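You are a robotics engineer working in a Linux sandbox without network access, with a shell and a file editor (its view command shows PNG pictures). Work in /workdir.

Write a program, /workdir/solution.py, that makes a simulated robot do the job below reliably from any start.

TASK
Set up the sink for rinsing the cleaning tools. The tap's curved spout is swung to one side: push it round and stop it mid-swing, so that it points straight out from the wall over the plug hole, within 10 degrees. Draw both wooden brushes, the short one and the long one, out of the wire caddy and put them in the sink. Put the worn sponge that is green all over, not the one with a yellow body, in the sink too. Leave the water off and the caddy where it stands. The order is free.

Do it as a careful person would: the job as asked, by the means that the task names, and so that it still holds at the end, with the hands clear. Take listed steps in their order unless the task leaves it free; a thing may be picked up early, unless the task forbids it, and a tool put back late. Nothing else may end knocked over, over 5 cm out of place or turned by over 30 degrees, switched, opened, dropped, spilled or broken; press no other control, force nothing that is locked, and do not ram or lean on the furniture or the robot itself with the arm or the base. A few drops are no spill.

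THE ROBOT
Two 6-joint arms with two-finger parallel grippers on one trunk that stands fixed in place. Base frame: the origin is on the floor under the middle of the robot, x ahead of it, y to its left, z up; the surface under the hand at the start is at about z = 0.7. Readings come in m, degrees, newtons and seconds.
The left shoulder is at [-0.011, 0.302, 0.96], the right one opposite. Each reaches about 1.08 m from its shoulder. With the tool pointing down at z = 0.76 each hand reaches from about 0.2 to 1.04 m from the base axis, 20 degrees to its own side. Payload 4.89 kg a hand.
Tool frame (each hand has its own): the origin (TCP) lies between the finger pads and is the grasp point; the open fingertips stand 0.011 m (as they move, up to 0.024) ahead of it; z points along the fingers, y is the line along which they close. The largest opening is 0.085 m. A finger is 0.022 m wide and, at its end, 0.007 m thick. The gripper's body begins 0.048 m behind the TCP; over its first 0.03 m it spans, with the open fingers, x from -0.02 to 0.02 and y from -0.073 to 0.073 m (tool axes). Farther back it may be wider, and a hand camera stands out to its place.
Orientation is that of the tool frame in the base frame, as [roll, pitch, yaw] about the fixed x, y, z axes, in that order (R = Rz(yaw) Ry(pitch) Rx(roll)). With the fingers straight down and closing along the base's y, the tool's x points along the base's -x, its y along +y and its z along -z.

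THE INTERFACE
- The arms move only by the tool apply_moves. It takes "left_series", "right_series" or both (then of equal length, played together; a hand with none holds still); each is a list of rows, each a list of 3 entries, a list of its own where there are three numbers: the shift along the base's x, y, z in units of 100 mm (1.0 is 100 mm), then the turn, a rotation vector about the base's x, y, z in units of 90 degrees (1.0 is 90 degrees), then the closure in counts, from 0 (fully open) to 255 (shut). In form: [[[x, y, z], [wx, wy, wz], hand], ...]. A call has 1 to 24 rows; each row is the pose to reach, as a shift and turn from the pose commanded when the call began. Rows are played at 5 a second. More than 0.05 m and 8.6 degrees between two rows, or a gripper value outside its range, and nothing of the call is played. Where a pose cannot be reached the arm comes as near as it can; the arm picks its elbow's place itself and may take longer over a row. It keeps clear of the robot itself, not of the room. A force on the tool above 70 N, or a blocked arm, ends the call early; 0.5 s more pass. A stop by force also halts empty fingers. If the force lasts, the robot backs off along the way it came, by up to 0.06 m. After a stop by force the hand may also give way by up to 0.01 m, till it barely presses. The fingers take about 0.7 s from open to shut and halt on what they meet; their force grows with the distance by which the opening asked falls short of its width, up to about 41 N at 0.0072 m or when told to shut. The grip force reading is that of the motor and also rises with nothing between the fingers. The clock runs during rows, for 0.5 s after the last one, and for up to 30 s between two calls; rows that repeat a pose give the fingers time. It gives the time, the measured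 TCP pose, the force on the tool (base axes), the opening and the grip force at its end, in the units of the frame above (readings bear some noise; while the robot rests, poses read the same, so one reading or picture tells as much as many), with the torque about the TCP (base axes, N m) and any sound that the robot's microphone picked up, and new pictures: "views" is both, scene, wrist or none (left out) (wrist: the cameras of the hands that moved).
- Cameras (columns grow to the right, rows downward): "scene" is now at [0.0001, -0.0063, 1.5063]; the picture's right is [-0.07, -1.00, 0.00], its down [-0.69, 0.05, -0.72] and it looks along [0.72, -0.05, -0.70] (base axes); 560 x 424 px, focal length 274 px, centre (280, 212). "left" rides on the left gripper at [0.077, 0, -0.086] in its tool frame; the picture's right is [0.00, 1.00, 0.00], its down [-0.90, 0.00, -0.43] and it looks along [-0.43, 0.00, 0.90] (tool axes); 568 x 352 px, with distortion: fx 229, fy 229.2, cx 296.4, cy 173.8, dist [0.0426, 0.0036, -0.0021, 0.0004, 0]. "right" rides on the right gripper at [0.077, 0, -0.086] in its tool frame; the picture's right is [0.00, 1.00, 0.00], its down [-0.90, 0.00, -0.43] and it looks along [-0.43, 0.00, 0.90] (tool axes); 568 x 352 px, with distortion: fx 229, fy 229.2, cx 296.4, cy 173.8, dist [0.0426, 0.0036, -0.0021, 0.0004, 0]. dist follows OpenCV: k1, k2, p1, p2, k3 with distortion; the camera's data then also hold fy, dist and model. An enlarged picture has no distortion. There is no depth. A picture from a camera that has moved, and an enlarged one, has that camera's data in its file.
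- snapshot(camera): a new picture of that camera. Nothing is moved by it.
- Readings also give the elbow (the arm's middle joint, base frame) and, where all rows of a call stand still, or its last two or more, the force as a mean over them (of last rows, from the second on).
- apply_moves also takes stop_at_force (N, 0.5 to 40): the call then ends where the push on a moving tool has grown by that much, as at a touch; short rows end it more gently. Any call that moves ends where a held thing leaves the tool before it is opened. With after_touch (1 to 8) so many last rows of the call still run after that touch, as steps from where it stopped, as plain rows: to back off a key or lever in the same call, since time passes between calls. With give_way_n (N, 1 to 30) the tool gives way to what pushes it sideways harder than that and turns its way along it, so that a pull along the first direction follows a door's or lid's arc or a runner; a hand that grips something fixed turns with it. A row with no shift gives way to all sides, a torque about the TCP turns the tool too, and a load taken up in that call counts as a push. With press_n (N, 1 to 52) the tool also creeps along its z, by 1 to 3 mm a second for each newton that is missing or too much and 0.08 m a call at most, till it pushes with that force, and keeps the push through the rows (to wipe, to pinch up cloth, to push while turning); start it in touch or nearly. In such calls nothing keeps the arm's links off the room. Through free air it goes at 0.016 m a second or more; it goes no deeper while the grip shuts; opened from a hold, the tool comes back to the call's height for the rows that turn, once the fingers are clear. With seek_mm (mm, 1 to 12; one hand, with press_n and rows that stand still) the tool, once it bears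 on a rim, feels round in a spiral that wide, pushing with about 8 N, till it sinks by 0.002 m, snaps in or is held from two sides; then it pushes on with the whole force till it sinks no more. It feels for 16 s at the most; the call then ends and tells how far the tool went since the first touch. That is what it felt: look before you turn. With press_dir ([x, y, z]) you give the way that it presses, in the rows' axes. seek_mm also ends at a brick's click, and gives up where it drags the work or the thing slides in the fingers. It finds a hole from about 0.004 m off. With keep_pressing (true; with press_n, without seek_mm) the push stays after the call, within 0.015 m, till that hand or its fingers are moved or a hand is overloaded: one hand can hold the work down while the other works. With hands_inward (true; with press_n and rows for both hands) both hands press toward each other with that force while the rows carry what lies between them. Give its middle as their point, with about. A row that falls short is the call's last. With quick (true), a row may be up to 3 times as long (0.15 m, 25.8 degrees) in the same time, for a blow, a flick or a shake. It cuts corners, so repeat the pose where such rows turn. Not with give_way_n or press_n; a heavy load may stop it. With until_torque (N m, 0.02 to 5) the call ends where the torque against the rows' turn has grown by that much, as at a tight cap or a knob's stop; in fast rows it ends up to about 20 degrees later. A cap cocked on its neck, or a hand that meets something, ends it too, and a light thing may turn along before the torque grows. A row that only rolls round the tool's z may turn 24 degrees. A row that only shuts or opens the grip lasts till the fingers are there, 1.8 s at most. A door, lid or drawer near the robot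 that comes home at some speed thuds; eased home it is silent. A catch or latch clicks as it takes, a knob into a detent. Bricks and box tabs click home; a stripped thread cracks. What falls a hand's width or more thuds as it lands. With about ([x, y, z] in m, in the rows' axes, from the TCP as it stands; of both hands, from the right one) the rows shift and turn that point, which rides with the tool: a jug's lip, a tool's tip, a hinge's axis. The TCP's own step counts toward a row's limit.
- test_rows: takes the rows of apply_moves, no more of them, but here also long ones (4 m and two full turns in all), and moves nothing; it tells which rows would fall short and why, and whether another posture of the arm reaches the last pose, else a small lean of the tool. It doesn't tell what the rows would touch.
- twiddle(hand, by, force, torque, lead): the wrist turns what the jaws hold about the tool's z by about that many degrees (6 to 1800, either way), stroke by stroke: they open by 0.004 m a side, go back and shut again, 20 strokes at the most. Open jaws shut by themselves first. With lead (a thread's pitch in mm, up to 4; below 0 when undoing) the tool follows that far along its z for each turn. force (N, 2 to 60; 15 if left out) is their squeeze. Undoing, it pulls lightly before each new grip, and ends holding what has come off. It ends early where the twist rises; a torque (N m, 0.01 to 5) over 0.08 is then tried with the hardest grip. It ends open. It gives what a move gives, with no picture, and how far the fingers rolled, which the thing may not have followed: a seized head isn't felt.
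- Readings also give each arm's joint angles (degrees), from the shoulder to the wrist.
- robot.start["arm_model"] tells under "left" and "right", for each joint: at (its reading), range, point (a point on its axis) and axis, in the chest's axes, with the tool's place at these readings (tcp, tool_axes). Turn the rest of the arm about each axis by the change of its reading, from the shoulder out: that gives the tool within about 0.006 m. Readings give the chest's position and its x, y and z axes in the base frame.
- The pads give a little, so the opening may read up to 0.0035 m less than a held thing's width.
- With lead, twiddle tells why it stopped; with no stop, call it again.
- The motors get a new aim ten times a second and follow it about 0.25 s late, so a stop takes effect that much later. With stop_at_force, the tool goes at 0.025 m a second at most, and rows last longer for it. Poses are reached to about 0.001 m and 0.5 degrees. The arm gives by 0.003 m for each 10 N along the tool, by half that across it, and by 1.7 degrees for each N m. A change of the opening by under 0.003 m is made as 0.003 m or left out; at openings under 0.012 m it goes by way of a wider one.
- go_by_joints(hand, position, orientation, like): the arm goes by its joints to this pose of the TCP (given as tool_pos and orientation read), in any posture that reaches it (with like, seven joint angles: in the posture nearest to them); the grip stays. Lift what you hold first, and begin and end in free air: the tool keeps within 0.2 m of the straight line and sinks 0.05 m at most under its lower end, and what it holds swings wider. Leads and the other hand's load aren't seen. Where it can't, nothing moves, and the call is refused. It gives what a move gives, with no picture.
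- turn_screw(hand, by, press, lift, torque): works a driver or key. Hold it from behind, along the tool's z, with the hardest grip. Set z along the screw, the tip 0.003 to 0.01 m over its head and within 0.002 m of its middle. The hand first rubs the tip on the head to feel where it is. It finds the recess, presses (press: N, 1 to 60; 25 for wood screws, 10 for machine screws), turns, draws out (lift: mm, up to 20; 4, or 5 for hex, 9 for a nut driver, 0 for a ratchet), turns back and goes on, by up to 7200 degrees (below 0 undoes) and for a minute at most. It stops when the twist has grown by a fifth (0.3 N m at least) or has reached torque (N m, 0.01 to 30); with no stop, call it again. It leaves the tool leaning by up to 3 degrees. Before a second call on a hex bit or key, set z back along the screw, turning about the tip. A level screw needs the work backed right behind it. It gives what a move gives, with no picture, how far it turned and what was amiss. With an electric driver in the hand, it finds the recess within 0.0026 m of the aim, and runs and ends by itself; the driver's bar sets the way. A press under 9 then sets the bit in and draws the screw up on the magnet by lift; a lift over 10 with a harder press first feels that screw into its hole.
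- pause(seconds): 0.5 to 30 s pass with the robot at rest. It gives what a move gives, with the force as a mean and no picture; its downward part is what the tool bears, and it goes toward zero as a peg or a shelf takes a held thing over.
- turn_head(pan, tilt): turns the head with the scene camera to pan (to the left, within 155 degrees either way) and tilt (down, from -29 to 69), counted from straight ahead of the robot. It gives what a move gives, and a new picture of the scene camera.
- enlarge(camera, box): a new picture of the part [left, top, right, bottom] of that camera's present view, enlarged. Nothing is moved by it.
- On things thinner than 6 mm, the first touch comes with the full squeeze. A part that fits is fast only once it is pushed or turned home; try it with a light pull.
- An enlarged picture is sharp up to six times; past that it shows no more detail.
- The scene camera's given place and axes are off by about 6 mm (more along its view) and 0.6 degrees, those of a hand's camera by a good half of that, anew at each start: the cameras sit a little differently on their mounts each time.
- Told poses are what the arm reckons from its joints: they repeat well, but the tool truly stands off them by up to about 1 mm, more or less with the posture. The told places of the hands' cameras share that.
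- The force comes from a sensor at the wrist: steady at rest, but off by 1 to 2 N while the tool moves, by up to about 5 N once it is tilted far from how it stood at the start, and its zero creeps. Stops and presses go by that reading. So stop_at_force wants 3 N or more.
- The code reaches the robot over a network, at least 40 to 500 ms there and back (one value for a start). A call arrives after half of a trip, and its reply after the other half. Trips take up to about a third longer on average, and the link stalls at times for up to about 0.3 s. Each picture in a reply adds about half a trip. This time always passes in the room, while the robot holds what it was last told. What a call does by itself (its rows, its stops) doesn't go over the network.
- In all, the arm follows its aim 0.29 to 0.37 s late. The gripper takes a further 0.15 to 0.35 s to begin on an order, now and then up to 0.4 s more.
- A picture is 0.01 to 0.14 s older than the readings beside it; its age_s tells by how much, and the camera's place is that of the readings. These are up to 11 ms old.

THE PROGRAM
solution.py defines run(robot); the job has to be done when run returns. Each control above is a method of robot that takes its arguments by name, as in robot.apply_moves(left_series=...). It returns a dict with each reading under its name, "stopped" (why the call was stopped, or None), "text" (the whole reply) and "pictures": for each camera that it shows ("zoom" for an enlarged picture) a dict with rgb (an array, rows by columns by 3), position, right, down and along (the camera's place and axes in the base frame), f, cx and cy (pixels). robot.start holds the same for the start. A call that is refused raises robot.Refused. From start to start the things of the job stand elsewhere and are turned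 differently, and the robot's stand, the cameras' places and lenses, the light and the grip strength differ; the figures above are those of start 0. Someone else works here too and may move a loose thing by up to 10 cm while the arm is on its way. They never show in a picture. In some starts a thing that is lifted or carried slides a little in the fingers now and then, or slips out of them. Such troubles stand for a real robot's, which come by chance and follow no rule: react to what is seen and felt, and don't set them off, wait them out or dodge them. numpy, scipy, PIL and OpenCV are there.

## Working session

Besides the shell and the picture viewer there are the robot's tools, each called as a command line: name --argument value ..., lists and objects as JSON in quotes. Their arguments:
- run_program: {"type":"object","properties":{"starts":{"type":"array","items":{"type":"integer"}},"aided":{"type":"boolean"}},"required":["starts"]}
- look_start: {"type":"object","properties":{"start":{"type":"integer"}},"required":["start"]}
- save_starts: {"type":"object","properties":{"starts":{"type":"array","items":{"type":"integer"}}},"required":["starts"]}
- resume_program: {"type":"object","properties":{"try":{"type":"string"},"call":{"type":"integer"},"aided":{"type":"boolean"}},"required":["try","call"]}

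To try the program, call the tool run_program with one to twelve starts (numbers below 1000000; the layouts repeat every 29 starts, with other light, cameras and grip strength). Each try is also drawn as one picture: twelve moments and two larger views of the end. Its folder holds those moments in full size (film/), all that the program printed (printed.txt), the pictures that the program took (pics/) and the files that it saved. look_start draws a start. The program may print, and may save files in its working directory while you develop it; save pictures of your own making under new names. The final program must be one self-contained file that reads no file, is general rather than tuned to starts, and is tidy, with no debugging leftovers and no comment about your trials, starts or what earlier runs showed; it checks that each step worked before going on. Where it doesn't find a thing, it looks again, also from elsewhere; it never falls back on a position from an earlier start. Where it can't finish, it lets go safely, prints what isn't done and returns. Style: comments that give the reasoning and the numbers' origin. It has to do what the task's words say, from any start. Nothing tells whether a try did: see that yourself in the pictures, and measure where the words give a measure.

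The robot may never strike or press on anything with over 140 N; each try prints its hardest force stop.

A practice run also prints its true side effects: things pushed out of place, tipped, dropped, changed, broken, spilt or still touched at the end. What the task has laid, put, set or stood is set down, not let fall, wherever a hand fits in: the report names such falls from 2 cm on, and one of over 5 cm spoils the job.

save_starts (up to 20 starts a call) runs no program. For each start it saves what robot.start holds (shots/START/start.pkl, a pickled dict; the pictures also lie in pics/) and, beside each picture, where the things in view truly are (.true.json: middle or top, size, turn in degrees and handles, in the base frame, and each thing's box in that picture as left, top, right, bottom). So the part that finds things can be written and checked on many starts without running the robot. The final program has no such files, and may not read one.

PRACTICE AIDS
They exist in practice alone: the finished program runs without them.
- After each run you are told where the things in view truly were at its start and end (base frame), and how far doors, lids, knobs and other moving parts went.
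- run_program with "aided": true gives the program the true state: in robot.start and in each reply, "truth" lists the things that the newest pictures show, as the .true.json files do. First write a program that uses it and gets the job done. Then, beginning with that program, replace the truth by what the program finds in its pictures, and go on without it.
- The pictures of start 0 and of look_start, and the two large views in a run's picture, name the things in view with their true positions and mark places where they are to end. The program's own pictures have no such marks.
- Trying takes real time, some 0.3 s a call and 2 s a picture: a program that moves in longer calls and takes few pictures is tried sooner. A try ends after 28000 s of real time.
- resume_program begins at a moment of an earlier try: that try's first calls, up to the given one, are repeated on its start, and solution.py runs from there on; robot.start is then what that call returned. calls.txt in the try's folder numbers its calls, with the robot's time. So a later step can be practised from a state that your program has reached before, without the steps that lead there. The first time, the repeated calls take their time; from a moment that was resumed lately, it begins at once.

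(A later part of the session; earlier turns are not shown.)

```bash
cd /workdir; cat > /workdir/tab.py <<'E'
import json,pickle,sys,glob
for s in range(40):
    th={}
    for c in ('scene','left','right'):
        for t in json.load(open(f'shots/{s}/pics/000_{c}.true.json'))['things']: th.setdefault(t['name'],t)
    d=pickle.load(open(f'shots/{s}/start.pkl','rb'))
    print(s,'L',d['left_tool_pos'],'R',d['right_tool_pos'],d['head pan, tilt'], d['pictures']['scene']['f'], d['pictures']['left']['f'])
    for n,t in th.items():
        print('    ',n,{k:v for k,v in t.items() if k not in('name','box','moves','axis')})
E
python3 tab.py | head -190
```

```text
0 L [0.3807, 0.0715, 1.2917] R [0.3597, -0.3086, 1.3166] [-4.2, 44.0] 273.9 229.0
     tap spout {'centre': [0.708, -0.207, 1.193], 'handles': [[0.647, -0.279, 1.128]], 'pivot': [0.77, -0.132, 0.901], 'now': 50.0, 'shut_open': [0.0, 55.0]}
     wooden dish brush {'centre': [0.81, -0.31, 1.03], 'size': [0.042, 0.06, 0.223], 'yaw': 146.0, 'tilt': 6, 'foot_top_z': [0.916, 1.144]}
     sink bowl {'top': [0.513, -0.135, 0.7], 'size': [0.68, 0.4], 'yaw': -90.0}
     coconut fibre pot brush {'centre': [0.762, -0.315, 1.004], 'size': [0.06, 0.063, 0.164], 'yaw': 130.0, 'tilt': 5, 'foot_top_z': [0.919, 1.089]}
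     worn stained sponge {'centre': [0.437, 0.335, 0.916], 'corners': [[0.487, 0.315, 0.917], [0.474, 0.374, 0.903], [0.387, 0.354, 0.903], [0.4, 0.296, 0.903]], 'top_z': 0.932}
1 L [0.3879, 0.0031, 1.2376] R [0.3714, -0.2948, 1.2979] [-5.1, 45.0] 241.1 229.0
     tap spout {'centre': [0.708, -0.257, 1.193], 'handles': [[0.647, -0.329, 1.128]], 'pivot': [0.77, -0.182, 0.901], 'now': 50.0, 'shut_open': [0.0, 55.0]}
     wooden dish brush {'centre': [0.81, -0.36, 1.03], 'size': [0.042, 0.06, 0.223], 'yaw': 146.0, 'tilt': 6, 'foot_top_z': [0.916, 1.144]}
     sink bowl {'top': [0.513, -0.185, 0.7], 'size': [0.68, 0.4], 'yaw': -90.0}
     coconut fibre pot brush {'centre': [0.762, -0.365, 1.004], 'size': [0.06, 0.063, 0.164], 'yaw': 130.0, 'tilt': 5, 'foot_top_z': [0.919, 1.089]}
     worn stained sponge {'centre': [0.398, 0.29, 0.916], 'corners': [[0.447, 0.312, 0.903], [0.359, 0.327, 0.903], [0.349, 0.268, 0.917], [0.437, 0.253, 0.929]], 'top_z': 0.932}
2 L [0.3855, 0.0439, 1.2777] R [0.4498, -0.3349, 1.2378] [-13.0, 43.4] 241.5 229.0
     tap spout {'centre': [0.708, -0.257, 1.193], 'handles': [[0.647, -0.329, 1.128]], 'pivot': [0.77, -0.182, 0.901], 'now': 50.0, 'shut_open': [0.0, 55.0]}
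     wooden dish brush {'centre': [0.81, -0.36, 1.03], 'size': [0.042, 0.06, 0.223], 'yaw': 146.0, 'tilt': 6, 'foot_top_z': [0.916, 1.144]}
     sink bowl {'top': [0.513, -0.185, 0.7], 'size': [0.68, 0.4], 'yaw': -90.0}
     coconut fibre pot brush {'centre': [0.762, -0.365, 1.004], 'size': [0.06, 0.063, 0.164], 'yaw': 130.0, 'tilt': 5, 'foot_top_z': [0.919, 1.089]}
     worn stained sponge {'centre': [0.635, 0.289, 0.916], 'corners': [[0.681, 0.261, 0.903], [0.643, 0.342, 0.903], [0.589, 0.317, 0.903], [0.627, 0.236, 0.917]], 'top_z': 0.932}
     tap lever {'centre': [0.782, -0.27, 1.033], 'handles': [[0.927, -0.581, 0.082]], 'pivot': [0.77, -0.242, 0.997], 'now': 0.0, 'shut_open': [0.0, 18.0]}
     tap heat hub {'centre': [0.77, -0.245, 0.997], 'handles': [[0.798, -0.277, 1.08]], 'pivot': [0.77, -0.246, 0.997], 'now': -0.0, 'shut_open': [0.0, 70.0]}
     soap pump {'centre': [0.791, -0.474, 1.051], 'handles': [[0.799, -0.474, 1.059]], 'now': -0.0, 'shut_open': [0.0, 0.011]}
     clip jaw {'centre': [0.723, -0.434, 0.924], 'handles': [[0.72, -0.434, 0.941]], 'pivot': [0.736, -0.433, 0.915], 'now': -0.0, 'shut_open': [-20.0, 24.0]}
     pump collar {'centre': [0.798, -0.474, 0.985], 'size': [0.069, 0.069, 0.109], 'yaw': -91.0, 'tilt': 1, 'foot_top_z': [0.93, 1.04]}
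     wire hanging clip {'centre': [0.747, -0.433, 0.935], 'size': [0.016, 0.032, 0.085], 'yaw': -90.0, 'tilt': 0, 'foot_top_z': [0.892, 0.977]}
3 L [0.3843, 0.0532, 1.2866] R [0.3649, -0.3039, 1.3085] [-4.7, 45.1] 227.7 229.0
     tap spout {'centre': [0.708, -0.207, 1.193], 'handles': [[0.647, -0.279, 1.128]], 'pivot': [0.77, -0.132, 0.901], 'now': 50.0, 'shut_open': [0.0, 55.0]}
     wooden dish brush {'centre': [0.81, -0.31, 1.03], 'size': [0.042, 0.06, 0.223], 'yaw': 146.0, 'tilt': 6, 'foot_top_z': [0.916, 1.144]}
     sink bowl {'top': [0.513, -0.135, 0.7], 'size': [0.68, 0.4], 'yaw': -90.0}
     coconut fibre pot brush {'centre': [0.762, -0.315, 1.004], 'size': [0.06, 0.063, 0.164], 'yaw': 130.0, 'tilt': 5, 'foot_top_z': [0.919, 1.089]}
     worn stained sponge {'centre': [0.401, 0.345, 0.916], 'corners': [[0.452, 0.363, 0.903], [0.404, 0.399, 0.917], [0.35, 0.327, 0.929], [0.398, 0.291, 0.903]], 'top_z': 0.932}
4 L [0.386, 0.0352, 1.2374] R [0.3584, -0.31, 1.3242] [-9.0, 45.1] 236.3 229.0
     tap spout {'centre': [0.708, -0.207, 1.193], 'handles': [[0.647, -0.279, 1.128]], 'pivot': [0.77, -0.132, 0.901], 'now': 50.0, 'shut_open': [0.0, 55.0]}
     wooden dish brush {'centre': [0.81, -0.31, 1.03], 'size': [0.042, 0.06, 0.223], 'yaw': 146.0, 'tilt': 6, 'foot_top_z': [0.916, 1.144]}
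     sink bowl {'top': [0.513, -0.135, 0.7], 'size': [0.68, 0.4], 'yaw': -90.0}
     coconut fibre pot brush {'centre': [0.762, -0.315, 1.004], 'size': [0.06, 0.063, 0.164], 'yaw': 130.0, 'tilt': 5, 'foot_top_z': [0.919, 1.089]}
     worn stained sponge {'centre': [0.507, 0.35, 0.916], 'corners': [[0.551, 0.319, 0.903], [0.552, 0.379, 0.917], [0.463, 0.381, 0.929], [0.462, 0.321, 0.903]], 'top_z': 0.932}
5 L [0.3775, 0.09, 1.2384] R [0.3958, -0.261, 1.2914] [6.4, 41.6] 264.8 229.0
     tap spout {'centre': [0.708, -0.157, 1.193], 'handles': [[0.647, -0.229, 1.128]], 'pivot': [0.77, -0.082, 0.901], 'now': 50.0, 'shut_open': [0.0, 55.0]}
     wooden dish brush {'centre': [0.81, -0.26, 1.03], 'size': [0.042, 0.06, 0.223], 'yaw': 146.0, 'tilt': 6, 'foot_top_z': [0.916, 1.144]}
     sink bowl {'top': [0.513, -0.085, 0.7], 'size': [0.68, 0.4], 'yaw': -90.0}
     coconut fibre pot brush {'centre': [0.762, -0.265, 1.004], 'size': [0.06, 0.063, 0.164], 'yaw': 130.0, 'tilt': 5, 'foot_top_z': [0.919, 1.089]}
     worn stained sponge {'centre': [0.376, 0.393, 0.916], 'corners': [[0.419, 0.425, 0.903], [0.363, 0.445, 0.903], [0.332, 0.361, 0.917], [0.389, 0.341, 0.903]], 'top_z': 0.932}
6 L [0.3837, 0.058, 1.2384] R [0.4411, -0.346, 1.2788] [5.3, 45.7] 233.6 229.0
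     tap spout {'centre': [0.708, -0.207, 1.193], 'handles': [[0.647, -0.279, 1.128]], 'pivot': [0.77, -0.132, 0.901], 'now': 50.0, 'shut_open': [0.0, 55.0]}
     wooden dish brush {'centre': [0.81, -0.31, 1.03], 'size': [0.042, 0.06, 0.223], 'yaw': 146.0, 'tilt': 6, 'foot_top_z': [0.916, 1.144]}
     sink bowl {'top': [0.513, -0.135, 0.7], 'size': [0.68, 0.4], 'yaw': -90.0}
     coconut fibre pot brush {'centre': [0.762, -0.315, 1.004], 'size': [0.06, 0.063, 0.164], 'yaw': 130.0, 'tilt': 5, 'foot_top_z': [0.919, 1.089]}
     worn stained sponge {'centre': [0.323, 0.334, 0.916], 'corners': [[0.375, 0.349, 0.903], [0.329, 0.388, 0.917], [0.271, 0.319, 0.929], [0.317, 0.28, 0.903]], 'top_z': 0.932}
     soap pump {'centre': [0.791, -0.424, 1.051], 'handles': [[0.799, -0.424, 1.059]], 'now': -0.0, 'shut_open': [0.0, 0.011]}
     tap lever {'centre': [0.782, -0.22, 1.033], 'handles': [[0.927, -0.531, 0.082]], 'pivot': [0.77, -0.192, 0.997], 'now': 0.0, 'shut_open': [0.0, 18.0]}
     pump collar {'centre': [0.798, -0.424, 0.985], 'size': [0.069, 0.069, 0.109], 'yaw': -91.0, 'tilt': 1, 'foot_top_z': [0.93, 1.04]}
7 L [0.385, 0.0489, 1.2942] R [0.4797, -0.2896, 1.2375] [-10.1, 42.8] 277.2 229.0
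     tap spout {'centre': [0.708, -0.207, 1.193], 'handles': [[0.647, -0.279, 1.128]], 'pivot': [0.77, -0.132, 0.901], 'now': 50.0, 'shut_open': [0.0, 55.0]}
     wooden dish brush {'centre': [0.81, -0.31, 1.03], 'size': [0.042, 0.06, 0.223], 'yaw': 146.0, 'tilt': 6, 'foot_top_z': [0.916, 1.144]}
     sink bowl {'top': [0.513, -0.135, 0.7], 'size': [0.68, 0.4], 'yaw': -90.0}
     coconut fibre pot brush {'centre': [0.762, -0.315, 1.004], 'size': [0.06, 0.063, 0.164], 'yaw': 130.0, 'tilt': 5, 'foot_top_z': [0.919, 1.089]}
     worn stained sponge {'centre': [0.701, 0.323, 0.916], 'corners': [[0.741, 0.287, 0.917], [0.719, 0.374, 0.929], [0.661, 0.359, 0.917], [0.683, 0.272, 0.903]], 'top_z': 0.932}
     tap lever {'centre': [0.782, -0.22, 1.033], 'handles': [[0.927, -0.531, 0.082]], 'pivot': [0.77, -0.192, 0.997], 'now': 0.0, 'shut_open': [0.0, 18.0]}
     soap pump {'centre': [0.791, -0.424, 1.051], 'handles': [[0.799, -0.424, 1.059]], 'now': -0.0, 'shut_open': [0.0, 0.011]}
     tap heat hub {'centre': [0.77, -0.195, 0.997], 'handles': [[0.798, -0.227, 1.08]], 'pivot': [0.77, -0.196, 0.997], 'now': -0.0, 'shut_open': [0.0, 70.0]}
     pump collar {'centre': [0.798, -0.424, 0.985], 'size': [0.069, 0.069, 0.109], 'yaw': -91.0, 'tilt': 1, 'foot_top_z': [0.93, 1.04]}
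     clip jaw {'centre': [0.723, -0.384, 0.924], 'handles': [[0.72, -0.384, 0.941]], 'pivot': [0.736, -0.383, 0.915], 'now': -0.0, 'shut_open': [-20.0, 24.0]}
     wire hanging clip {'centre': [0.747, -0.383, 0.935], 'size': [0.016, 0.032, 0.085], 'yaw': -90.0, 'tilt': 0, 'foot_top_z': [0.892, 0.977]}
     wooden chopping board {'centre': [0.881, -0.24, 1.093], 'size': [0.236, 0.014, 0.385], 'yaw': -90.0, 'tilt': 4, 'foot_top_z': [0.9, 1.285]}
     soap dispenser {'centre': [0.798, -0.424, 0.98], 'size': [0.074, 0.074, 0.116], 'yaw': -91.0, 'tilt': 1, 'foot_top_z': [0.921, 1.038]}
     wire sink caddy {'centre': [0.805, -0.366, 0.958], 'size': [0.212, 0.101, 0.115], 'yaw': -90.0, 'tilt': 1, 'foot_top_z': [0.9, 1.016]}
8 L [0.3839, 0.0599, 1.2378] R [0.3888, -0.2705, 1.2992] [-11.3, 46.6] 220.9 229.0
     tap spout {'centre': [0.708, -0.207, 1.193], 'handles': [[0.647, -0.279, 1.128]], 'pivot': [0.77, -0.132, 0.901], 'now': 50.0, 'shut_open': [0.0, 55.0]}
     wooden dish brush {'centre': [0.81, -0.31, 1.03], 'size': [0.042, 0.06, 0.223], 'yaw': 146.0, 'tilt': 6, 'foot_top_z': [0.916, 1.144]}
     sink bowl {'top': [0.513, -0.135, 0.7], 'size': [0.68, 0.4], 'yaw': -90.0}
     coconut fibre pot brush {'centre': [0.762, -0.315, 1.004], 'size': [0.06, 0.063, 0.164], 'yaw': 130.0, 'tilt': 5, 'foot_top_z': [0.919, 1.089]}
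     worn stained sponge {'centre': [0.572, 0.31, 0.916], 'corners': [[0.625, 0.3, 0.903], [0.601, 0.355, 0.917], [0.519, 0.32, 0.929], [0.542, 0.265, 0.903]], 'top_z': 0.932}
9 L [0.3826, 0.0605, 1.3076] R [0.4086, -0.2408, 1.2712] [2.9, 43.9] 282.1 229.0
     tap spout {'centre': [0.708, -0.157, 1.193], 'handles': [[0.647, -0.23, 1.128]], 'pivot': [0.77, -0.082, 0.901], 'now': 50.0, 'shut_open': [0.0, 55.0]}
     wooden dish brush {'centre': [0.81, -0.26, 1.03], 'size': [0.042, 0.06, 0.223], 'yaw': 146.0, 'tilt': 6, 'foot_top_z': [0.916, 1.144]}
     sink bowl {'top': [0.513, -0.085, 0.7], 'size': [0.68, 0.4], 'yaw': -90.0}
     coconut fibre pot brush {'centre': [0.762, -0.265, 1.004], 'size': [0.06, 0.063, 0.164], 'yaw': 130.0, 'tilt': 5, 'foot_top_z': [0.919, 1.089]}
     worn stained sponge {'centre': [0.581, 0.384, 0.916], 'corners': [[0.632, 0.401, 0.903], [0.545, 0.424, 0.903], [0.53, 0.366, 0.903], [0.617, 0.343, 0.917]], 'top_z': 0.932}
     tap lever {'centre': [0.782, -0.17, 1.033], 'handles': [[0.927, -0.481, 0.082]], 'pivot': [0.77, -0.142, 0.997], 'now': 0.0, 'shut_open': [0.0, 18.0]}
10 L [0.381, 0.0733, 1.2382] R [0.3311, -0.2017, 1.3357] [-0.3, 43.0] 277.2 229.0
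     tap spout {'centre': [0.708, -0.207, 1.193], 'handles': [[0.647, -0.28, 1.128]], 'pivot': [0.77, -0.132, 0.901], 'now': 50.0, 'shut_open': [0.0, 55.0]}
     wooden dish brush {'centre': [0.81, -0.31, 1.03], 'size': [0.042, 0.06, 0.223], 'yaw': 146.0, 'tilt': 6, 'foot_top_z': [0.916, 1.144]}
     sink bowl {'top': [0.513, -0.135, 0.7], 'size': [0.68, 0.4], 'yaw': -90.0}
     coconut fibre pot brush {'centre': [0.762, -0.315, 1.004], 'size': [0.06, 0.063, 0.164], 'yaw': 130.0, 'tilt': 5, 'foot_top_z': [0.919, 1.089]}
     worn stained sponge {'centre': [0.361, 0.332, 0.916], 'corners': [[0.404, 0.365, 0.903], [0.347, 0.384, 0.917], [0.318, 0.299, 0.929], [0.375, 0.28, 0.903]], 'top_z': 0.932}
11 L [0.3823, 0.0664, 1.3008] R [0.3328, -0.1992, 1.3404] [-2.7, 41.6] 232.1 229.0
     tap spout {'centre': [0.708, -0.157, 1.193], 'handles': [[0.647, -0.23, 1.128]], 'pivot': [0.77, -0.082, 0.901], 'now': 50.0, 'shut_open': [0.0, 55.0]}
     wooden dish brush {'centre': [0.81, -0.26, 1.03], 'size': [0.042, 0.06, 0.223], 'yaw': 146.0, 'tilt': 6, 'foot_top_z': [0.916, 1.144]}
     sink bowl {'top': [0.513, -0.085, 0.7], 'size': [0.68, 0.4], 'yaw': -90.0}
     coconut fibre pot brush {'centre': [0.762, -0.265, 1.004], 'size': [0.06, 0.063, 0.164], 'yaw': 130.0, 'tilt': 5, 'foot_top_z': [0.919, 1.089]}
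     worn stained sponge {'centre': [0.587, 0.4, 0.916], 'corners': [[0.636, 0.423, 0.903], [0.585, 0.454, 0.917], [0.538, 0.377, 0.929], [0.589, 0.346, 0.917]], 'top_z': 0.932}
12 L [0.3839, 0.0588, 1.2984] R [0.5029, -0.2478, 1.2381] [10.9, 39.9] 223.5 229.0
     tap spout {'centre': [0.708, -0.157, 1.193], 'handles': [[0.647, -0.23, 1.128]], 'pivot': [0.77, -0.082, 0.901], 'now': 50.0, 'shut_open': [0.0, 55.0]}
     wooden dish brush {'centre': [0.81, -0.26, 1.03], 'size': [0.042, 0.06, 0.223], 'yaw': 146.0, 'tilt': 6, 'foot_top_z': [0.916, 1.144]}
     sink bowl {'top': [0.513, -0.085, 0.7], 'size': [0.68, 0.4], 'yaw': -90.0}
     coconut fibre pot brush {'centre': [0.762, -0.265, 1.004], 'size': [0.06, 0.063, 0.164], 'yaw': 130.0, 'tilt': 5, 'foot_top_z': [0.919, 1.089]}
     worn stained sponge {'centre': [0.299, 0.414, 0.916], 'corners': [[0.346, 0.44, 0.917], [0.292, 0.467, 0.903], [0.252, 0.387, 0.903], [0.306, 0.36, 0.903]], 'top_z': 0.932}
     tap lever {'centre': [0.782, -0.17, 1.033], 'handles': [[0.927, -0.481, 0.082]], 'pivot': [0.77, -0.142, 0.997], 'now': 0.0, 'shut_open': [0.0, 18.0]}
     soap pump {'centre': [0.791, -0.374, 1.051], 'handles': [[0.799, -0.374, 1.059]], 'now': -0.0, 'shut_open': [0.0, 0.011]}
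     tap heat hub {'centre': [0.77, -0.145, 0.997], 'handles': [[0.798, -0.177, 1.08]], 'pivot': [0.77, -0.146, 0.997], 'now': -0.0, 'shut_open': [0.0, 70.0]}
     pump collar {'centre': [0.798, -0.374, 0.985], 'size': [0.069, 0.069, 0.109], 'yaw': -91.0, 'tilt': 1, 'foot_top_z': [0.93, 1.04]}
     clip jaw {'centre': [0.723, -0.334, 0.924], 'handles': [[0.72, -0.334, 0.941]], 'pivot': [0.736, -0.333, 0.915], 'now': -0.0, 'shut_open': [-20.0, 24.0]}
     wire hanging clip {'centre': [0.747, -0.333, 0.935], 'size': [0.016, 0.032, 0.085], 'yaw': -90.0, 'tilt': 0, 'foot_top_z': [0.892, 0.977]}
     wooden chopping board {'centre': [0.881, -0.19, 1.093], 'size': [0.236, 0.014, 0.385], 'yaw': -90.0, 'tilt': 4, 'foot_top_z': [0.9, 1.285]}
     soap dispenser {'centre': [0.798, -0.374, 0.98], 'size': [0.074, 0.074, 0.116], 'yaw': -91.0, 'tilt': 1, 'foot_top_z': [0.921, 1.038]}
     wire sink caddy {'centre': [0.805, -0.317, 0.958], 'size': [0.212, 0.101, 0.115], 'yaw': -90.0, 'tilt': 1, 'foot_top_z': [0.9, 1.016]}
     striped knitted scrubber {'centre': [0.728, -0.33, 0.86], 'corners': [[0.735, -0.374, 0.906], [0.726, -0.287, 0.813], [0.726, -0.287, 0.813], [0.731, -0.371, 0.881]], 'top_z': 0.915, 'own_corners': [[0.726, -0.287, 0.813], [0.727, -0.363, 0.805], [0.735, -0.374, 0.906], [0.728, -0.299, 0.915]], 'lies_open': 0.15}
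13 L [0.3773, 0.0915, 1.2374] R [0.4559, -0.3261, 1.2758] [-3.6, 43.5] 242.2 229.0
     tap spout {'centre': [0.708, -0.207, 1.193], 'handles': [[0.647, -0.28, 1.128]], 'pivot': [0.77, -0.132, 0.901], 'now': 50.0, 'shut_open': [0.0, 55.0]}
     wooden dish brush {'centre': [0.81, -0.31, 1.03], 'size': [0.042, 0.06, 0.223], 'yaw': 146.0, 'tilt': 6, 'foot_top_z': [0.916, 1.144]}
     sink bowl {'top': [0.513, -0.135, 0.7], 'size': [0.68, 0.4], 'yaw': -90.0}
     coconut fibre pot brush {'centre': [0.762, -0.315, 1.004], 'size': [0.06, 0.063, 0.164], 'yaw': 130.0, 'tilt': 5, 'foot_top_z': [0.919, 1.089]}
     worn stained sponge {'centre': [0.329, 0.318, 0.916], 'corners': [[0.381, 0.305, 0.903], [0.361, 0.361, 0.917], [0.277, 0.331, 0.929], [0.297, 0.274, 0.903]], 'top_z': 0.932}
     soap pump {'centre': [0.791, -0.424, 1.051], 'handles': [[0.799, -0.424, 1.059]], 'now': -0.0, 'shut_open': [0.0, 0.011]}
     tap lever {'centre': [0.782, -0.22, 1.033], 'handles': [[0.927, -0.531, 0.082]], 'pivot': [0.77, -0.192, 0.997], 'now': 0.0, 'shut_open': [0.0, 18.0]}
     pump collar {'centre': [0.798, -0.424, 0.985], 'size': [0.069, 0.069, 0.109], 'yaw': -91.0, 'tilt': 1, 'foot_top_z': [0.93, 1.04]}
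     tap heat hub {'centre': [0.77, -0.195, 0.997], 'handles': [[0.798, -0.227, 1.08]], 'pivot': [0.77, -0.196, 0.997], 'now': -0.0, 'shut_open': [0.0, 70.0]}
     clip jaw {'centre': [0.723, -0.384, 0.924], 'handles': [[0.72, -0.384, 0.941]], 'pivot': [0.735, -0.383, 0.915], 'now': -0.0, 'shut_open': [-20.0, 24.0]}
14 L [0.3779, 0.0858, 1.2384] R [0.3924, -0.2662, 1.283] [4.8, 45.4] 252.5 229.0
     tap spout {'centre': [0.708, -0.207, 1.193], 'handles': [[0.647, -0.28, 1.128]], 'pivot': [0.77, -0.132, 0.901], 'now': 50.0, 'shut_open': [0.0, 55.0]}
     wooden dish brush {'centre': [0.81, -0.31, 1.03], 'size': [0.042, 0.06, 0.223], 'yaw': 146.0, 'tilt': 6, 'foot_top_z': [0.916, 1.144]}
     sink bowl {'top': [0.513, -0.135, 0.7], 'size': [0.68, 0.4], 'yaw': -90.0}
     coconut fibre pot brush {'centre': [0.762, -0.315, 1.004], 'size': [0.06, 0.063, 0.164], 'yaw': 130.0, 'tilt': 5, 'foot_top_z': [0.919, 1.089]}
     worn stained sponge {'centre': [0.297, 0.357, 0.916], 'corners': [[0.334, 0.396, 0.929], [0.275, 0.406, 0.903], [0.26, 0.318, 0.903], [0.319, 0.308, 0.903]], 'top_z': 0.932}
15 L [0.3821, 0.0673, 1.2382] R [0.4966, -0.2597, 1.238] [2.1, 43.6] 233.9 229.0
     tap spout {'centre': [0.708, -0.157, 1.193], 'handles': [[0.647, -0.23, 1.128]], 'pivot': [0.77, -0.082, 0.901], 'now': 50.0, 'shut_open': [0.0, 55.0]}
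     wooden dish brush {'centre': [0.81, -0.26, 1.03], 'size': [0.042, 0.06, 0.223], 'yaw': 146.0, 'tilt': 6, 'foot_top_z': [0.916, 1.144]}
     sink bowl {'top': [0.513, -0.085, 0.7], 'size': [0.68, 0.4], 'yaw': -90.0}
     coconut fibre pot brush {'centre': [0.762, -0.265, 1.004], 'size': [0.06, 0.063, 0.164], 'yaw': 130.0, 'tilt': 5, 'foot_top_z': [0.919, 1.089]}
     worn stained sponge {'centre': [0.467, 0.403, 0.916], 'corners': [[0.515, 0.428, 0.903], [0.426, 0.438, 0.903], [0.419, 0.378, 0.903], [0.508, 0.368, 0.929]], 'top_z': 0.932}
     tap lever {'centre': [0.782, -0.17, 1.033], 'handles': [[0.927, -0.481, 0.082]], 'pivot': [0.77, -0.142, 0.997], 'now': 0.0, 'shut_open': [0.0, 18.0]}
     soap pump {'centre': [0.791, -0.374, 1.051], 'handles': [[0.799, -0.374, 1.059]], 'now': -0.0, 'shut_open': [0.0, 0.011]}
     tap heat hub {'centre': [0.77, -0.145, 0.997], 'handles': [[0.798, -0.177, 1.08]], 'pivot': [0.77, -0.146, 0.997], 'now': -0.0, 'shut_open': [0.0, 70.0]}
     pump collar {'centre': [0.798, -0.374, 0.985], 'size': [0.069, 0.069, 0.109], 'yaw': -91.0, 'tilt': 1, 'foot_top_z': [0.93, 1.04]}
     clip jaw {'centre': [0.723, -0.334, 0.924], 'handles': [[0.72, -0.334, 0.941]], 'pivot': [0.736, -0.333, 0.915], 'now': -0.0, 'shut_open': [-20.0, 24.0]}
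     wire hanging clip {'centre': [0.747, -0.333, 0.935], 'size': [0.016, 0.032, 0.085], 'yaw': -90.0, 'tilt': 0, 'foot_top_z': [0.892, 0.977]}
     soap dispenser {'centre': [0.798, -0.374, 0.98], 'size': [0.074, 0.074, 0.116], 'yaw': -91.0, 'tilt': 1, 'foot_top_z': [0.921, 1.038]}
     wooden chopping board {'centre': [0.881, -0.19, 1.093], 'size': [0.236, 0.014, 0.385], 'yaw': -90.0, 'tilt': 4, 'foot_top_z': [0.9, 1.285]}
     wire sink caddy {'centre': [0.805, -0.317, 0.958], 'size': [0.212, 0.101, 0.115], 'yaw': -90.0, 'tilt': 1, 'foot_top_z': [0.9, 1.016]}
     striped knitted scrubber {'centre': [0.728, -0.33, 0.86], 'corners': [[0.735, -0.374, 0.906], [0.726, -0.287, 0.813], [0.726, -0.287, 0.813], [0.731, -0.371, 0.881]], 'top_z': 0.915, 'own_corners': [[0.726, -0.287, 0.813], [0.727, -0.363, 0.805], [0.735, -0.374, 0.906], [0.728, -0.299, 0.915]], 'lies_open': 0.15}
16 L [0.3843, 0.0559, 1.2748] R [0.3865, -0.2746, 1.3112] [-1.5, 41.9] 241.7 229.0
     tap spout {'centre': [0.708, -0.207, 1.193], 'handles': [[0.647, -0.279, 1.128]], 'pivot': [0.77, -0.132, 0.901], 'now': 50.0, 'shut_open': [0.0, 55.0]}
     wooden dish brush {'centre': [0.81, -0.31, 1.03], 'size': [0.042, 0.06, 0.223], 'yaw': 146.0, 'tilt': 6, 'foot_top_z': [0.916, 1.144]}
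     sink bowl {'top': [0.513, -0.135, 0.7], 'size': [0.68, 0.4], 'yaw': -90.0}
     coconut fibre pot brush {'centre': [0.762, -0.315, 1.004], 'size': [0.06, 0.063, 0.164], 'yaw': 130.0, 'tilt': 5, 'foot_top_z': [0.919, 1.089]}
     worn stained sponge {'centre': [0.62, 0.328, 0.916], 'corners': [[0.672, 0.341, 0.917], [0.627, 0.381, 0.903], [0.568, 0.314, 0.903], [0.613, 0.275, 0.903]], 'top_z': 0.932}
17 L [0.3835, 0.0581, 1.238] R [0.3242, -0.2134, 1.3514] [7.4, 40.7] 246.8 229.0
     tap spout {'centre': [0.708, -0.157, 1.193], 'handles': [[0.647, -0.229, 1.128]], 'pivot': [0.77, -0.082, 0.901], 'now': 50.0, 'shut_open': [0.0, 55.0]}
     wooden dish brush {'centre': [0.81, -0.26, 1.03], 'size': [0.042, 0.06, 0.223], 'yaw': 146.0, 'tilt': 6, 'foot_top_z': [0.916, 1.144]}
     sink bowl {'top': [0.513, -0.085, 0.7], 'size': [0.68, 0.4], 'yaw': -90.0}
     coconut fibre pot brush {'centre': [0.762, -0.265, 1.004], 'size': [0.06, 0.063, 0.164], 'yaw': 130.0, 'tilt': 5, 'foot_top_z': [0.919, 1.089]}
     worn stained sponge {'centre': [0.419, 0.367, 0.916], 'corners': [[0.471, 0.383, 0.903], [0.424, 0.421, 0.903], [0.367, 0.351, 0.929], [0.414, 0.313, 0.903]], 'top_z': 0.932}
18 L [0.3807, 0.0753, 1.3013] R [0.3804, -0.2833, 1.3176] [-7.2, 42.8] 240.5 229.0
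     tap spout {'centre': [0.708, -0.207, 1.193], 'handles': [[0.647, -0.279, 1.128]], 'pivot': [0.77, -0.132, 0.901], 'now': 50.0, 'shut_open': [0.0, 55.0]}
     wooden dish brush {'centre': [0.81, -0.31, 1.03], 'size': [0.042, 0.06, 0.223], 'yaw': 146.0, 'tilt': 6, 'foot_top_z': [0.916, 1.144]}
     sink bowl {'top': [0.513, -0.135, 0.7], 'size': [0.68, 0.4], 'yaw': -90.0}
     coconut fibre pot brush {'centre': [0.762, -0.315, 1.004], 'size': [0.06, 0.063, 0.164], 'yaw': 130.0, 'tilt': 5, 'foot_top_z': [0.919, 1.089]}
     worn stained sponge {'centre': [0.481, 0.338, 0.916], 'corners': [[0.535, 0.335, 0.917], [0.504, 0.387, 0.903], [0.427, 0.34, 0.903], [0.458, 0.289, 0.903]], 'top_z': 0.932}
19 L [0.3804, 0.0762, 1.2376] R [0.3973, -0.2586, 1.2737] [4.0, 42.2] 247.5 229.0
     tap spout {'centre': [0.708, -0.157, 1.193], 'handles': [[0.647, -0.23, 1.128]], 'pivot': [0.77, -0.082, 0.901], 'now': 50.0, 'shut_open': [0.0, 55.0]}
     wooden dish brush {'centre': [0.81, -0.26, 1.03], 'size': [0.042, 0.06, 0.223], 'yaw': 146.0, 'tilt': 6, 'foot_top_z': [0.916, 1.144]}
     sink bowl {'top': [0.513, -0.085, 0.7], 'size': [0.68, 0.4], 'yaw': -90.0}
     coconut fibre pot brush {'centre': [0.762, -0.265, 1.004], 'size': [0.06, 0.063, 0.164], 'yaw': 130.0, 'tilt': 5, 'foot_top_z': [0.919, 1.089]}
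     worn stained sponge {'centre': [0.601, 0.385, 0.916], 'corners': [[0.647, 0.356, 0.903], [0.645, 0.416, 0.917], [0.555, 0.413, 0.929], [0.557, 0.354, 0.917]], 'top_z': 0.932}
20 L [0.3778, 0.0875, 1.2386] R [0.315, -0.227, 1.35] [8.2, 42.7] 211.1 229.0
     tap spout {'centre': [0.708, -0.207, 1.193], 'handles': [[0.647, -0.279, 1.128]], 'pivot': [0.77, -0.132, 0.901], 'now': 50.0, 'shut_open': [0.0, 55.0]}
     wooden dish brush {'centre': [0.81, -0.31, 1.03], 'size': [0.042, 0.06, 0.223], 'yaw': 146.0, 'tilt': 6, 'foot_top_z': [0.916, 1.144]}
     sink bowl {'top': [0.513, -0.135, 0.7], 'size': [0.68, 0.4], 'yaw': -90.0}
     coconut fibre pot brush {'centre': [0.762, -0.315, 1.004], 'size': [0.06, 0.063, 0.164], 'yaw': 130.0, 'tilt': 5, 'foot_top_z': [0.919, 1.089]}
     worn stained sponge {'centre': [0.294, 0.324, 0.916], 'corners': [[0.348, 0.325, 0.903], [0.314, 0.374, 0.917], [0.24, 0.323, 0.929], [0.274, 0.274, 0.917]], 'top_z': 0.932}
21 L [0.3777, 0.0892, 1.2379] R [0.3818, -0.2817, 1.3141] [8.4, 43.1] 251.4 229.0
     tap spout {'centre': [0.758, -0.157, 1.193], 'handles': [[0.697, -0.229, 1.128]], 'pivot': [0.82, -0.082, 0.901], 'now': 50.0, 'shut_open': [0.0, 55.0]}
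     wooden dish brush {'centre': [0.86, -0.26, 1.03], 'size': [0.042, 0.06, 0.223], 'yaw': 146.0, 'tilt': 6, 'foot_top_z': [0.916, 1.144]}
     sink bowl {'top': [0.563, -0.085, 0.7], 'size': [0.68, 0.4], 'yaw': -90.0}
     coconut fibre pot brush {'centre': [0.812, -0.265, 1.004], 'size': [0.06, 0.063, 0.164], 'yaw': 130.0, 'tilt': 5, 'foot_top_z': [0.919, 1.089]}
     worn stained sponge {'centre': [0.455, 0.395, 0.916], 'corners': [[0.49, 0.436, 0.929], [0.431, 0.443, 0.903], [0.42, 0.354, 0.903], [0.48, 0.347, 0.917]], 'top_z': 0.932}
22 L [0.3798, 0.0801, 1.2686] R [0.3576, -0.3108, 1.3297] [-0.2, 44.7] 215.3 229.0
     tap spout {'centre': [0.708, -0.207, 1.193], 'handles': [[0.647, -0.28, 1.128]], 'pivot': [0.77, -0.132, 0.901], 'now': 50.0, 'shut_open': [0.0, 55.0]}
     wooden dish brush {'centre': [0.81, -0.31, 1.03], 'size': [0.042, 0.06, 0.223], 'yaw': 146.0, 'tilt': 6, 'foot_top_z': [0.916, 1.144]}
     sink bowl {'top': [0.513, -0.135, 0.7], 'size': [0.68, 0.4], 'yaw': -90.0}
     coconut fibre pot brush {'centre': [0.762, -0.315, 1.004], 'size': [0.06, 0.063, 0.164], 'yaw': 130.0, 'tilt': 5, 'foot_top_z': [0.919, 1.089]}
     worn stained sponge {'centre': [0.632, 0.319, 0.916], 'corners': [[0.68, 0.343, 0.917], [0.628, 0.373, 0.903], [0.584, 0.295, 0.903], [0.636, 0.265, 0.903]], 'top_z': 0.932}
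23 L [0.3777, 0.089, 1.2382] R [0.4057, -0.2458, 1.2924] [0.7, 40.7] 219.8 229.0
     tap spout {'centre': [0.758, -0.157, 1.193], 'handles': [[0.697, -0.229, 1.128]], 'pivot': [0.82, -0.082, 0.901], 'now': 50.0, 'shut_open': [0.0, 55.0]}
     wooden dish brush {'centre': [0.86, -0.26, 1.03], 'size': [0.042, 0.06, 0.223], 'yaw': 146.0, 'tilt': 6, 'foot_top_z': [0.916, 1.144]}
     sink bowl {'top': [0.563, -0.085, 0.7], 'size': [0.68, 0.4], 'yaw': -90.0}
     coconut fibre pot brush {'centre': [0.812, -0.265, 1.004], 'size': [0.06, 0.063, 0.164], 'yaw': 130.0, 'tilt': 5, 'foot_top_z': [0.919, 1.089]}
     worn stained sponge {'centre': [0.754, 0.363, 0.917], 'corners': [[0.803, 0.385, 0.929], [0.753, 0.417, 0.929], [0.704, 0.342, 0.929], [0.755, 0.309, 0.904]], 'top_z': 0.933}
24 L [0.3857, 0.0417, 1.2386] R [0.355, -0.3146, 1.3397] [0.9, 42.0] 240.1 229.0
     tap spout {'centre': [0.708, -0.257, 1.193], 'handles': [[0.647, -0.33, 1.128]], 'pivot': [0.77, -0.182, 0.901], 'now': 50.0, 'shut_open': [0.0, 55.0]}Traceback (most recent call last):
  File "/workdir/tab.py", line 9, in <module>
    print('    ',n,{k:v for k,v in t.items() if k not in('name','box','moves','axis')})
    ~~~~~^^^^^^^^^^^^^^^^^^^^^^^^^^^^^^^^^^^^^^^^^^^^^^^^^^^^^^^^^^^^^^^^^^^^^^^^^^^^^^
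BrokenPipeError: [Errno 32] Broken pipe
```

```bash
cd /workdir; mkdir -p v; python3 -c "
from PIL import Image,ImageDraw
for k in range(4):
    im=Image.new('RGB',(560*3,424*3))
    for i in range(9):
        s=k*9+i
        p=Image.open(f'shots/{s}/pics/000_scene.png'); ImageDraw.Draw(p).text((5,5),str(s),fill='red')
        im.paste(p,(560*(i%3),424*(i//3)))
    im.save(f'v/m{k}.png')
"
```

```text
(no output)
```

View /workdir/v/m0.png

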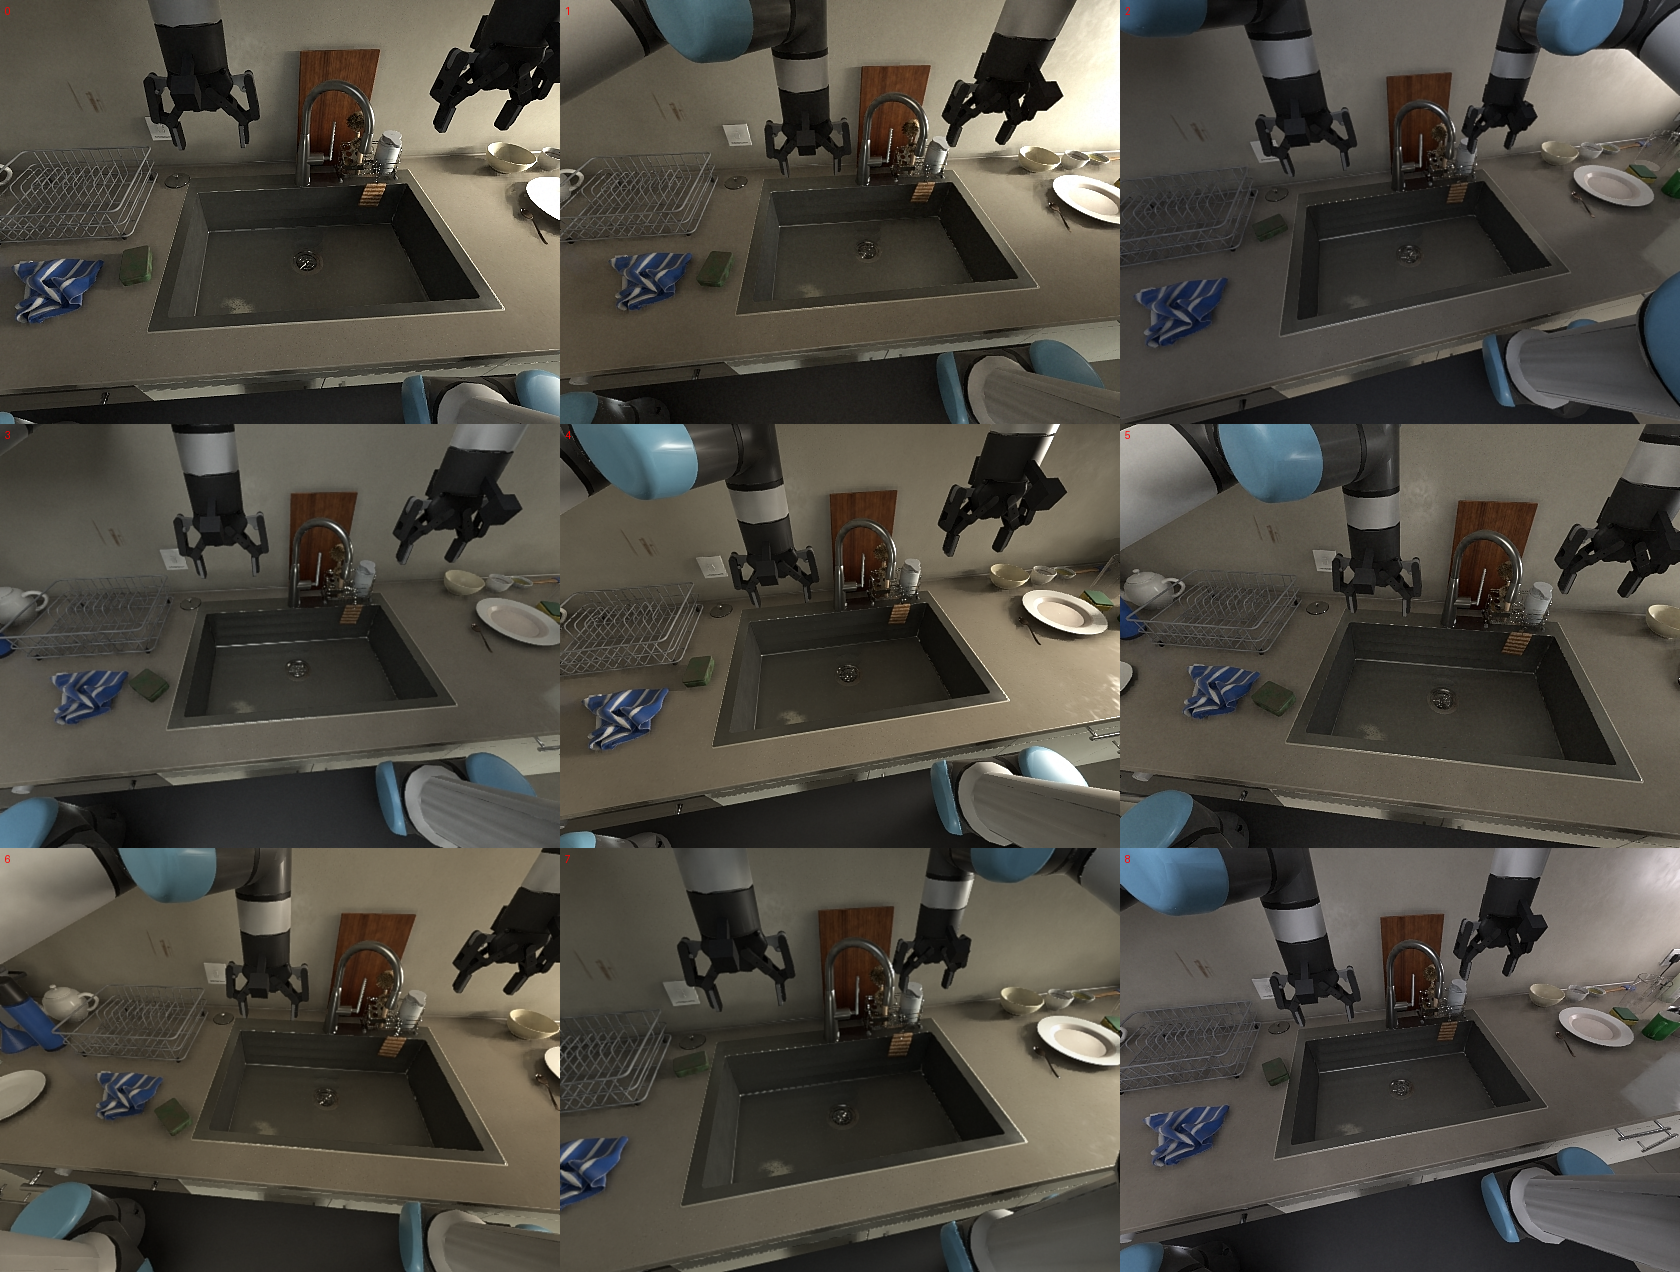

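```bash
cd /workdir; cat > /workdir/tab.py <<'E'
import json,pickle,sys,glob,numpy as np
allt={}
for s in range(40):
    th={}
    for c in ('scene','left','right'):
        for t in json.load(open(f'shots/{s}/pics/000_{c}.true.json'))['things']: th.setdefault(t['name'],t)
    b=np.array(th['sink bowl']['top'])
    rel=lambda p:np.round(np.array(p)-[b[0],b[1],0],3).tolist()
    for n,t in th.items():
        allt.setdefault(n,(rel(t.get('centre',t.get('top'))),t.get('size'),rel(t['pivot']) if 'pivot' in t else None,t.get('foot_top_z')))
    print(s,b[:2],th['sink bowl']['yaw'],th['tap spout']['now'],rel(th['wooden dish brush']['centre']),th['wooden dish brush']['yaw'],rel(th['coconut fibre pot brush']['centre']),rel(th['worn stained sponge']['centre']))
for n,t in allt.items(): print(n,t)
E
python3 tab.py
```

```text
0 [ 0.513 -0.135] -90.0 50.0 [0.297, -0.175, 1.03] 146.0 [0.249, -0.18, 1.004] [-0.076, 0.47, 0.916]
1 [ 0.513 -0.185] -90.0 50.0 [0.297, -0.175, 1.03] 146.0 [0.249, -0.18, 1.004] [-0.115, 0.475, 0.916]
2 [ 0.513 -0.185] -90.0 50.0 [0.297, -0.175, 1.03] 146.0 [0.249, -0.18, 1.004] [0.122, 0.474, 0.916]
3 [ 0.513 -0.135] -90.0 50.0 [0.297, -0.175, 1.03] 146.0 [0.249, -0.18, 1.004] [-0.112, 0.48, 0.916]
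4 [ 0.513 -0.135] -90.0 50.0 [0.297, -0.175, 1.03] 146.0 [0.249, -0.18, 1.004] [-0.006, 0.485, 0.916]
5 [ 0.513 -0.085] -90.0 50.0 [0.297, -0.175, 1.03] 146.0 [0.249, -0.18, 1.004] [-0.137, 0.478, 0.916]
6 [ 0.513 -0.135] -90.0 50.0 [0.297, -0.175, 1.03] 146.0 [0.249, -0.18, 1.004] [-0.19, 0.469, 0.916]
7 [ 0.513 -0.135] -90.0 50.0 [0.297, -0.175, 1.03] 146.0 [0.249, -0.18, 1.004] [0.188, 0.458, 0.916]
8 [ 0.513 -0.135] -90.0 50.0 [0.297, -0.175, 1.03] 146.0 [0.249, -0.18, 1.004] [0.059, 0.445, 0.916]
9 [ 0.513 -0.085] -90.0 50.0 [0.297, -0.175, 1.03] 146.0 [0.249, -0.18, 1.004] [0.068, 0.469, 0.916]
10 [ 0.513 -0.135] -90.0 50.0 [0.297, -0.175, 1.03] 146.0 [0.249, -0.18, 1.004] [-0.152, 0.467, 0.916]
11 [ 0.513 -0.085] -90.0 50.0 [0.297, -0.175, 1.03] 146.0 [0.249, -0.18, 1.004] [0.074, 0.485, 0.916]
12 [ 0.513 -0.085] -90.0 50.0 [0.297, -0.175, 1.03] 146.0 [0.249, -0.18, 1.004] [-0.214, 0.499, 0.916]
13 [ 0.513 -0.135] -90.0 50.0 [0.297, -0.175, 1.03] 146.0 [0.249, -0.18, 1.004] [-0.184, 0.453, 0.916]
14 [ 0.513 -0.135] -90.0 50.0 [0.297, -0.175, 1.03] 146.0 [0.249, -0.18, 1.004] [-0.216, 0.492, 0.916]
15 [ 0.513 -0.085] -90.0 50.0 [0.297, -0.175, 1.03] 146.0 [0.249, -0.18, 1.004] [-0.046, 0.488, 0.916]
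16 [ 0.513 -0.135] -90.0 50.0 [0.297, -0.175, 1.03] 146.0 [0.249, -0.18, 1.004] [0.107, 0.463, 0.916]
17 [ 0.513 -0.085] -90.0 50.0 [0.297, -0.175, 1.03] 146.0 [0.249, -0.18, 1.004] [-0.094, 0.452, 0.916]
18 [ 0.513 -0.135] -90.0 50.0 [0.297, -0.175, 1.03] 146.0 [0.249, -0.18, 1.004] [-0.032, 0.473, 0.916]
19 [ 0.513 -0.085] -90.0 50.0 [0.297, -0.175, 1.03] 146.0 [0.249, -0.18, 1.004] [0.088, 0.47, 0.916]
20 [ 0.513 -0.135] -90.0 50.0 [0.297, -0.175, 1.03] 146.0 [0.249, -0.18, 1.004] [-0.219, 0.459, 0.916]
21 [ 0.563 -0.085] -90.0 50.0 [0.297, -0.175, 1.03] 146.0 [0.249, -0.18, 1.004] [-0.108, 0.48, 0.916]
22 [ 0.513 -0.135] -90.0 50.0 [0.297, -0.175, 1.03] 146.0 [0.249, -0.18, 1.004] [0.119, 0.454, 0.916]
23 [ 0.563 -0.085] -90.0 50.0 [0.297, -0.175, 1.03] 146.0 [0.249, -0.18, 1.004] [0.191, 0.448, 0.917]
24 [ 0.513 -0.185] -90.0 50.0 [0.297, -0.175, 1.03] 146.0 [0.249, -0.18, 1.004] [-0.193, 0.451, 0.916]
25 [ 0.513 -0.135] -90.0 50.0 [0.297, -0.175, 1.03] 146.0 [0.249, -0.18, 1.004] [0.199, 0.475, 0.916]
26 [ 0.513 -0.085] -90.0 50.0 [0.297, -0.175, 1.03] 146.0 [0.249, -0.18, 1.004] [-0.086, 0.49, 0.916]
27 [ 0.563 -0.085] -90.0 50.0 [0.297, -0.175, 1.03] 146.0 [0.249, -0.18, 1.004] [-0.084, 0.474, 0.916]
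28 [ 0.513 -0.185] -90.0 50.0 [0.297, -0.175, 1.03] 146.0 [0.249, -0.18, 1.004] [0.093, 0.45, 0.916]
29 [ 0.513 -0.135] -90.0 50.0 [0.297, -0.175, 1.03] 146.0 [0.249, -0.18, 1.004] [-0.076, 0.47, 0.916]
30 [ 0.513 -0.185] -90.0 50.0 [0.297, -0.175, 1.03] 146.0 [0.249, -0.18, 1.004] [-0.115, 0.475, 0.916]
31 [ 0.513 -0.185] -90.0 50.0 [0.297, -0.175, 1.03] 146.0 [0.249, -0.18, 1.004] [0.122, 0.474, 0.916]
32 [ 0.513 -0.135] -90.0 50.0 [0.297, -0.175, 1.03] 146.0 [0.249, -0.18, 1.004] [-0.112, 0.48, 0.916]
33 [ 0.513 -0.135] -90.0 50.0 [0.297, -0.175, 1.03] 146.0 [0.249, -0.18, 1.004] [-0.006, 0.485, 0.916]
34 [ 0.513 -0.085] -90.0 50.0 [0.297, -0.175, 1.03] 146.0 [0.249, -0.18, 1.004] [-0.137, 0.478, 0.916]
35 [ 0.513 -0.135] -90.0 50.0 [0.297, -0.175, 1.03] 146.0 [0.249, -0.18, 1.004] [-0.19, 0.469, 0.916]
36 [ 0.513 -0.135] -90.0 50.0 [0.297, -0.175, 1.03] 146.0 [0.249, -0.18, 1.004] [0.188, 0.458, 0.916]
37 [ 0.513 -0.135] -90.0 50.0 [0.297, -0.175, 1.03] 146.0 [0.249, -0.18, 1.004] [0.059, 0.445, 0.916]
38 [ 0.513 -0.085] -90.0 50.0 [0.297, -0.175, 1.03] 146.0 [0.249, -0.18, 1.004] [0.068, 0.469, 0.916]
39 [ 0.513 -0.135] -90.0 50.0 [0.297, -0.175, 1.03] 146.0 [0.249, -0.18, 1.004] [-0.152, 0.467, 0.916]
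tap spout ([0.195, -0.072, 1.193], None, [0.257, 0.003, 0.901], None)
wooden dish brush ([0.297, -0.175, 1.03], [0.042, 0.06, 0.223], None, [0.916, 1.144])
sink bowl ([0.0, 0.0, 0.7], [0.68, 0.4], None, None)
coconut fibre pot brush ([0.249, -0.18, 1.004], [0.06, 0.063, 0.164], None, [0.919, 1.089])
worn stained sponge ([-0.076, 0.47, 0.916], None, None, None)
tap lever ([0.269, -0.085, 1.033], None, [0.257, -0.057, 0.997], None)
tap heat hub ([0.257, -0.06, 0.997], None, [0.257, -0.061, 0.997], None)
soap pump ([0.278, -0.289, 1.051], None, None, None)
clip jaw ([0.21, -0.249, 0.924], None, [0.223, -0.248, 0.915], None)
pump collar ([0.285, -0.289, 0.985], [0.069, 0.069, 0.109], None, [0.93, 1.04])
wire hanging clip ([0.234, -0.248, 0.935], [0.016, 0.032, 0.085], None, [0.892, 0.977])
wooden chopping board ([0.368, -0.105, 1.093], [0.236, 0.014, 0.385], None, [0.9, 1.285])
soap dispenser ([0.285, -0.289, 0.98], [0.074, 0.074, 0.116], None, [0.921, 1.038])
wire sink caddy ([0.292, -0.231, 0.958], [0.212, 0.101, 0.115], None, [0.9, 1.016])
striped knitted scrubber ([0.215, -0.245, 0.86], None, None, None)
```

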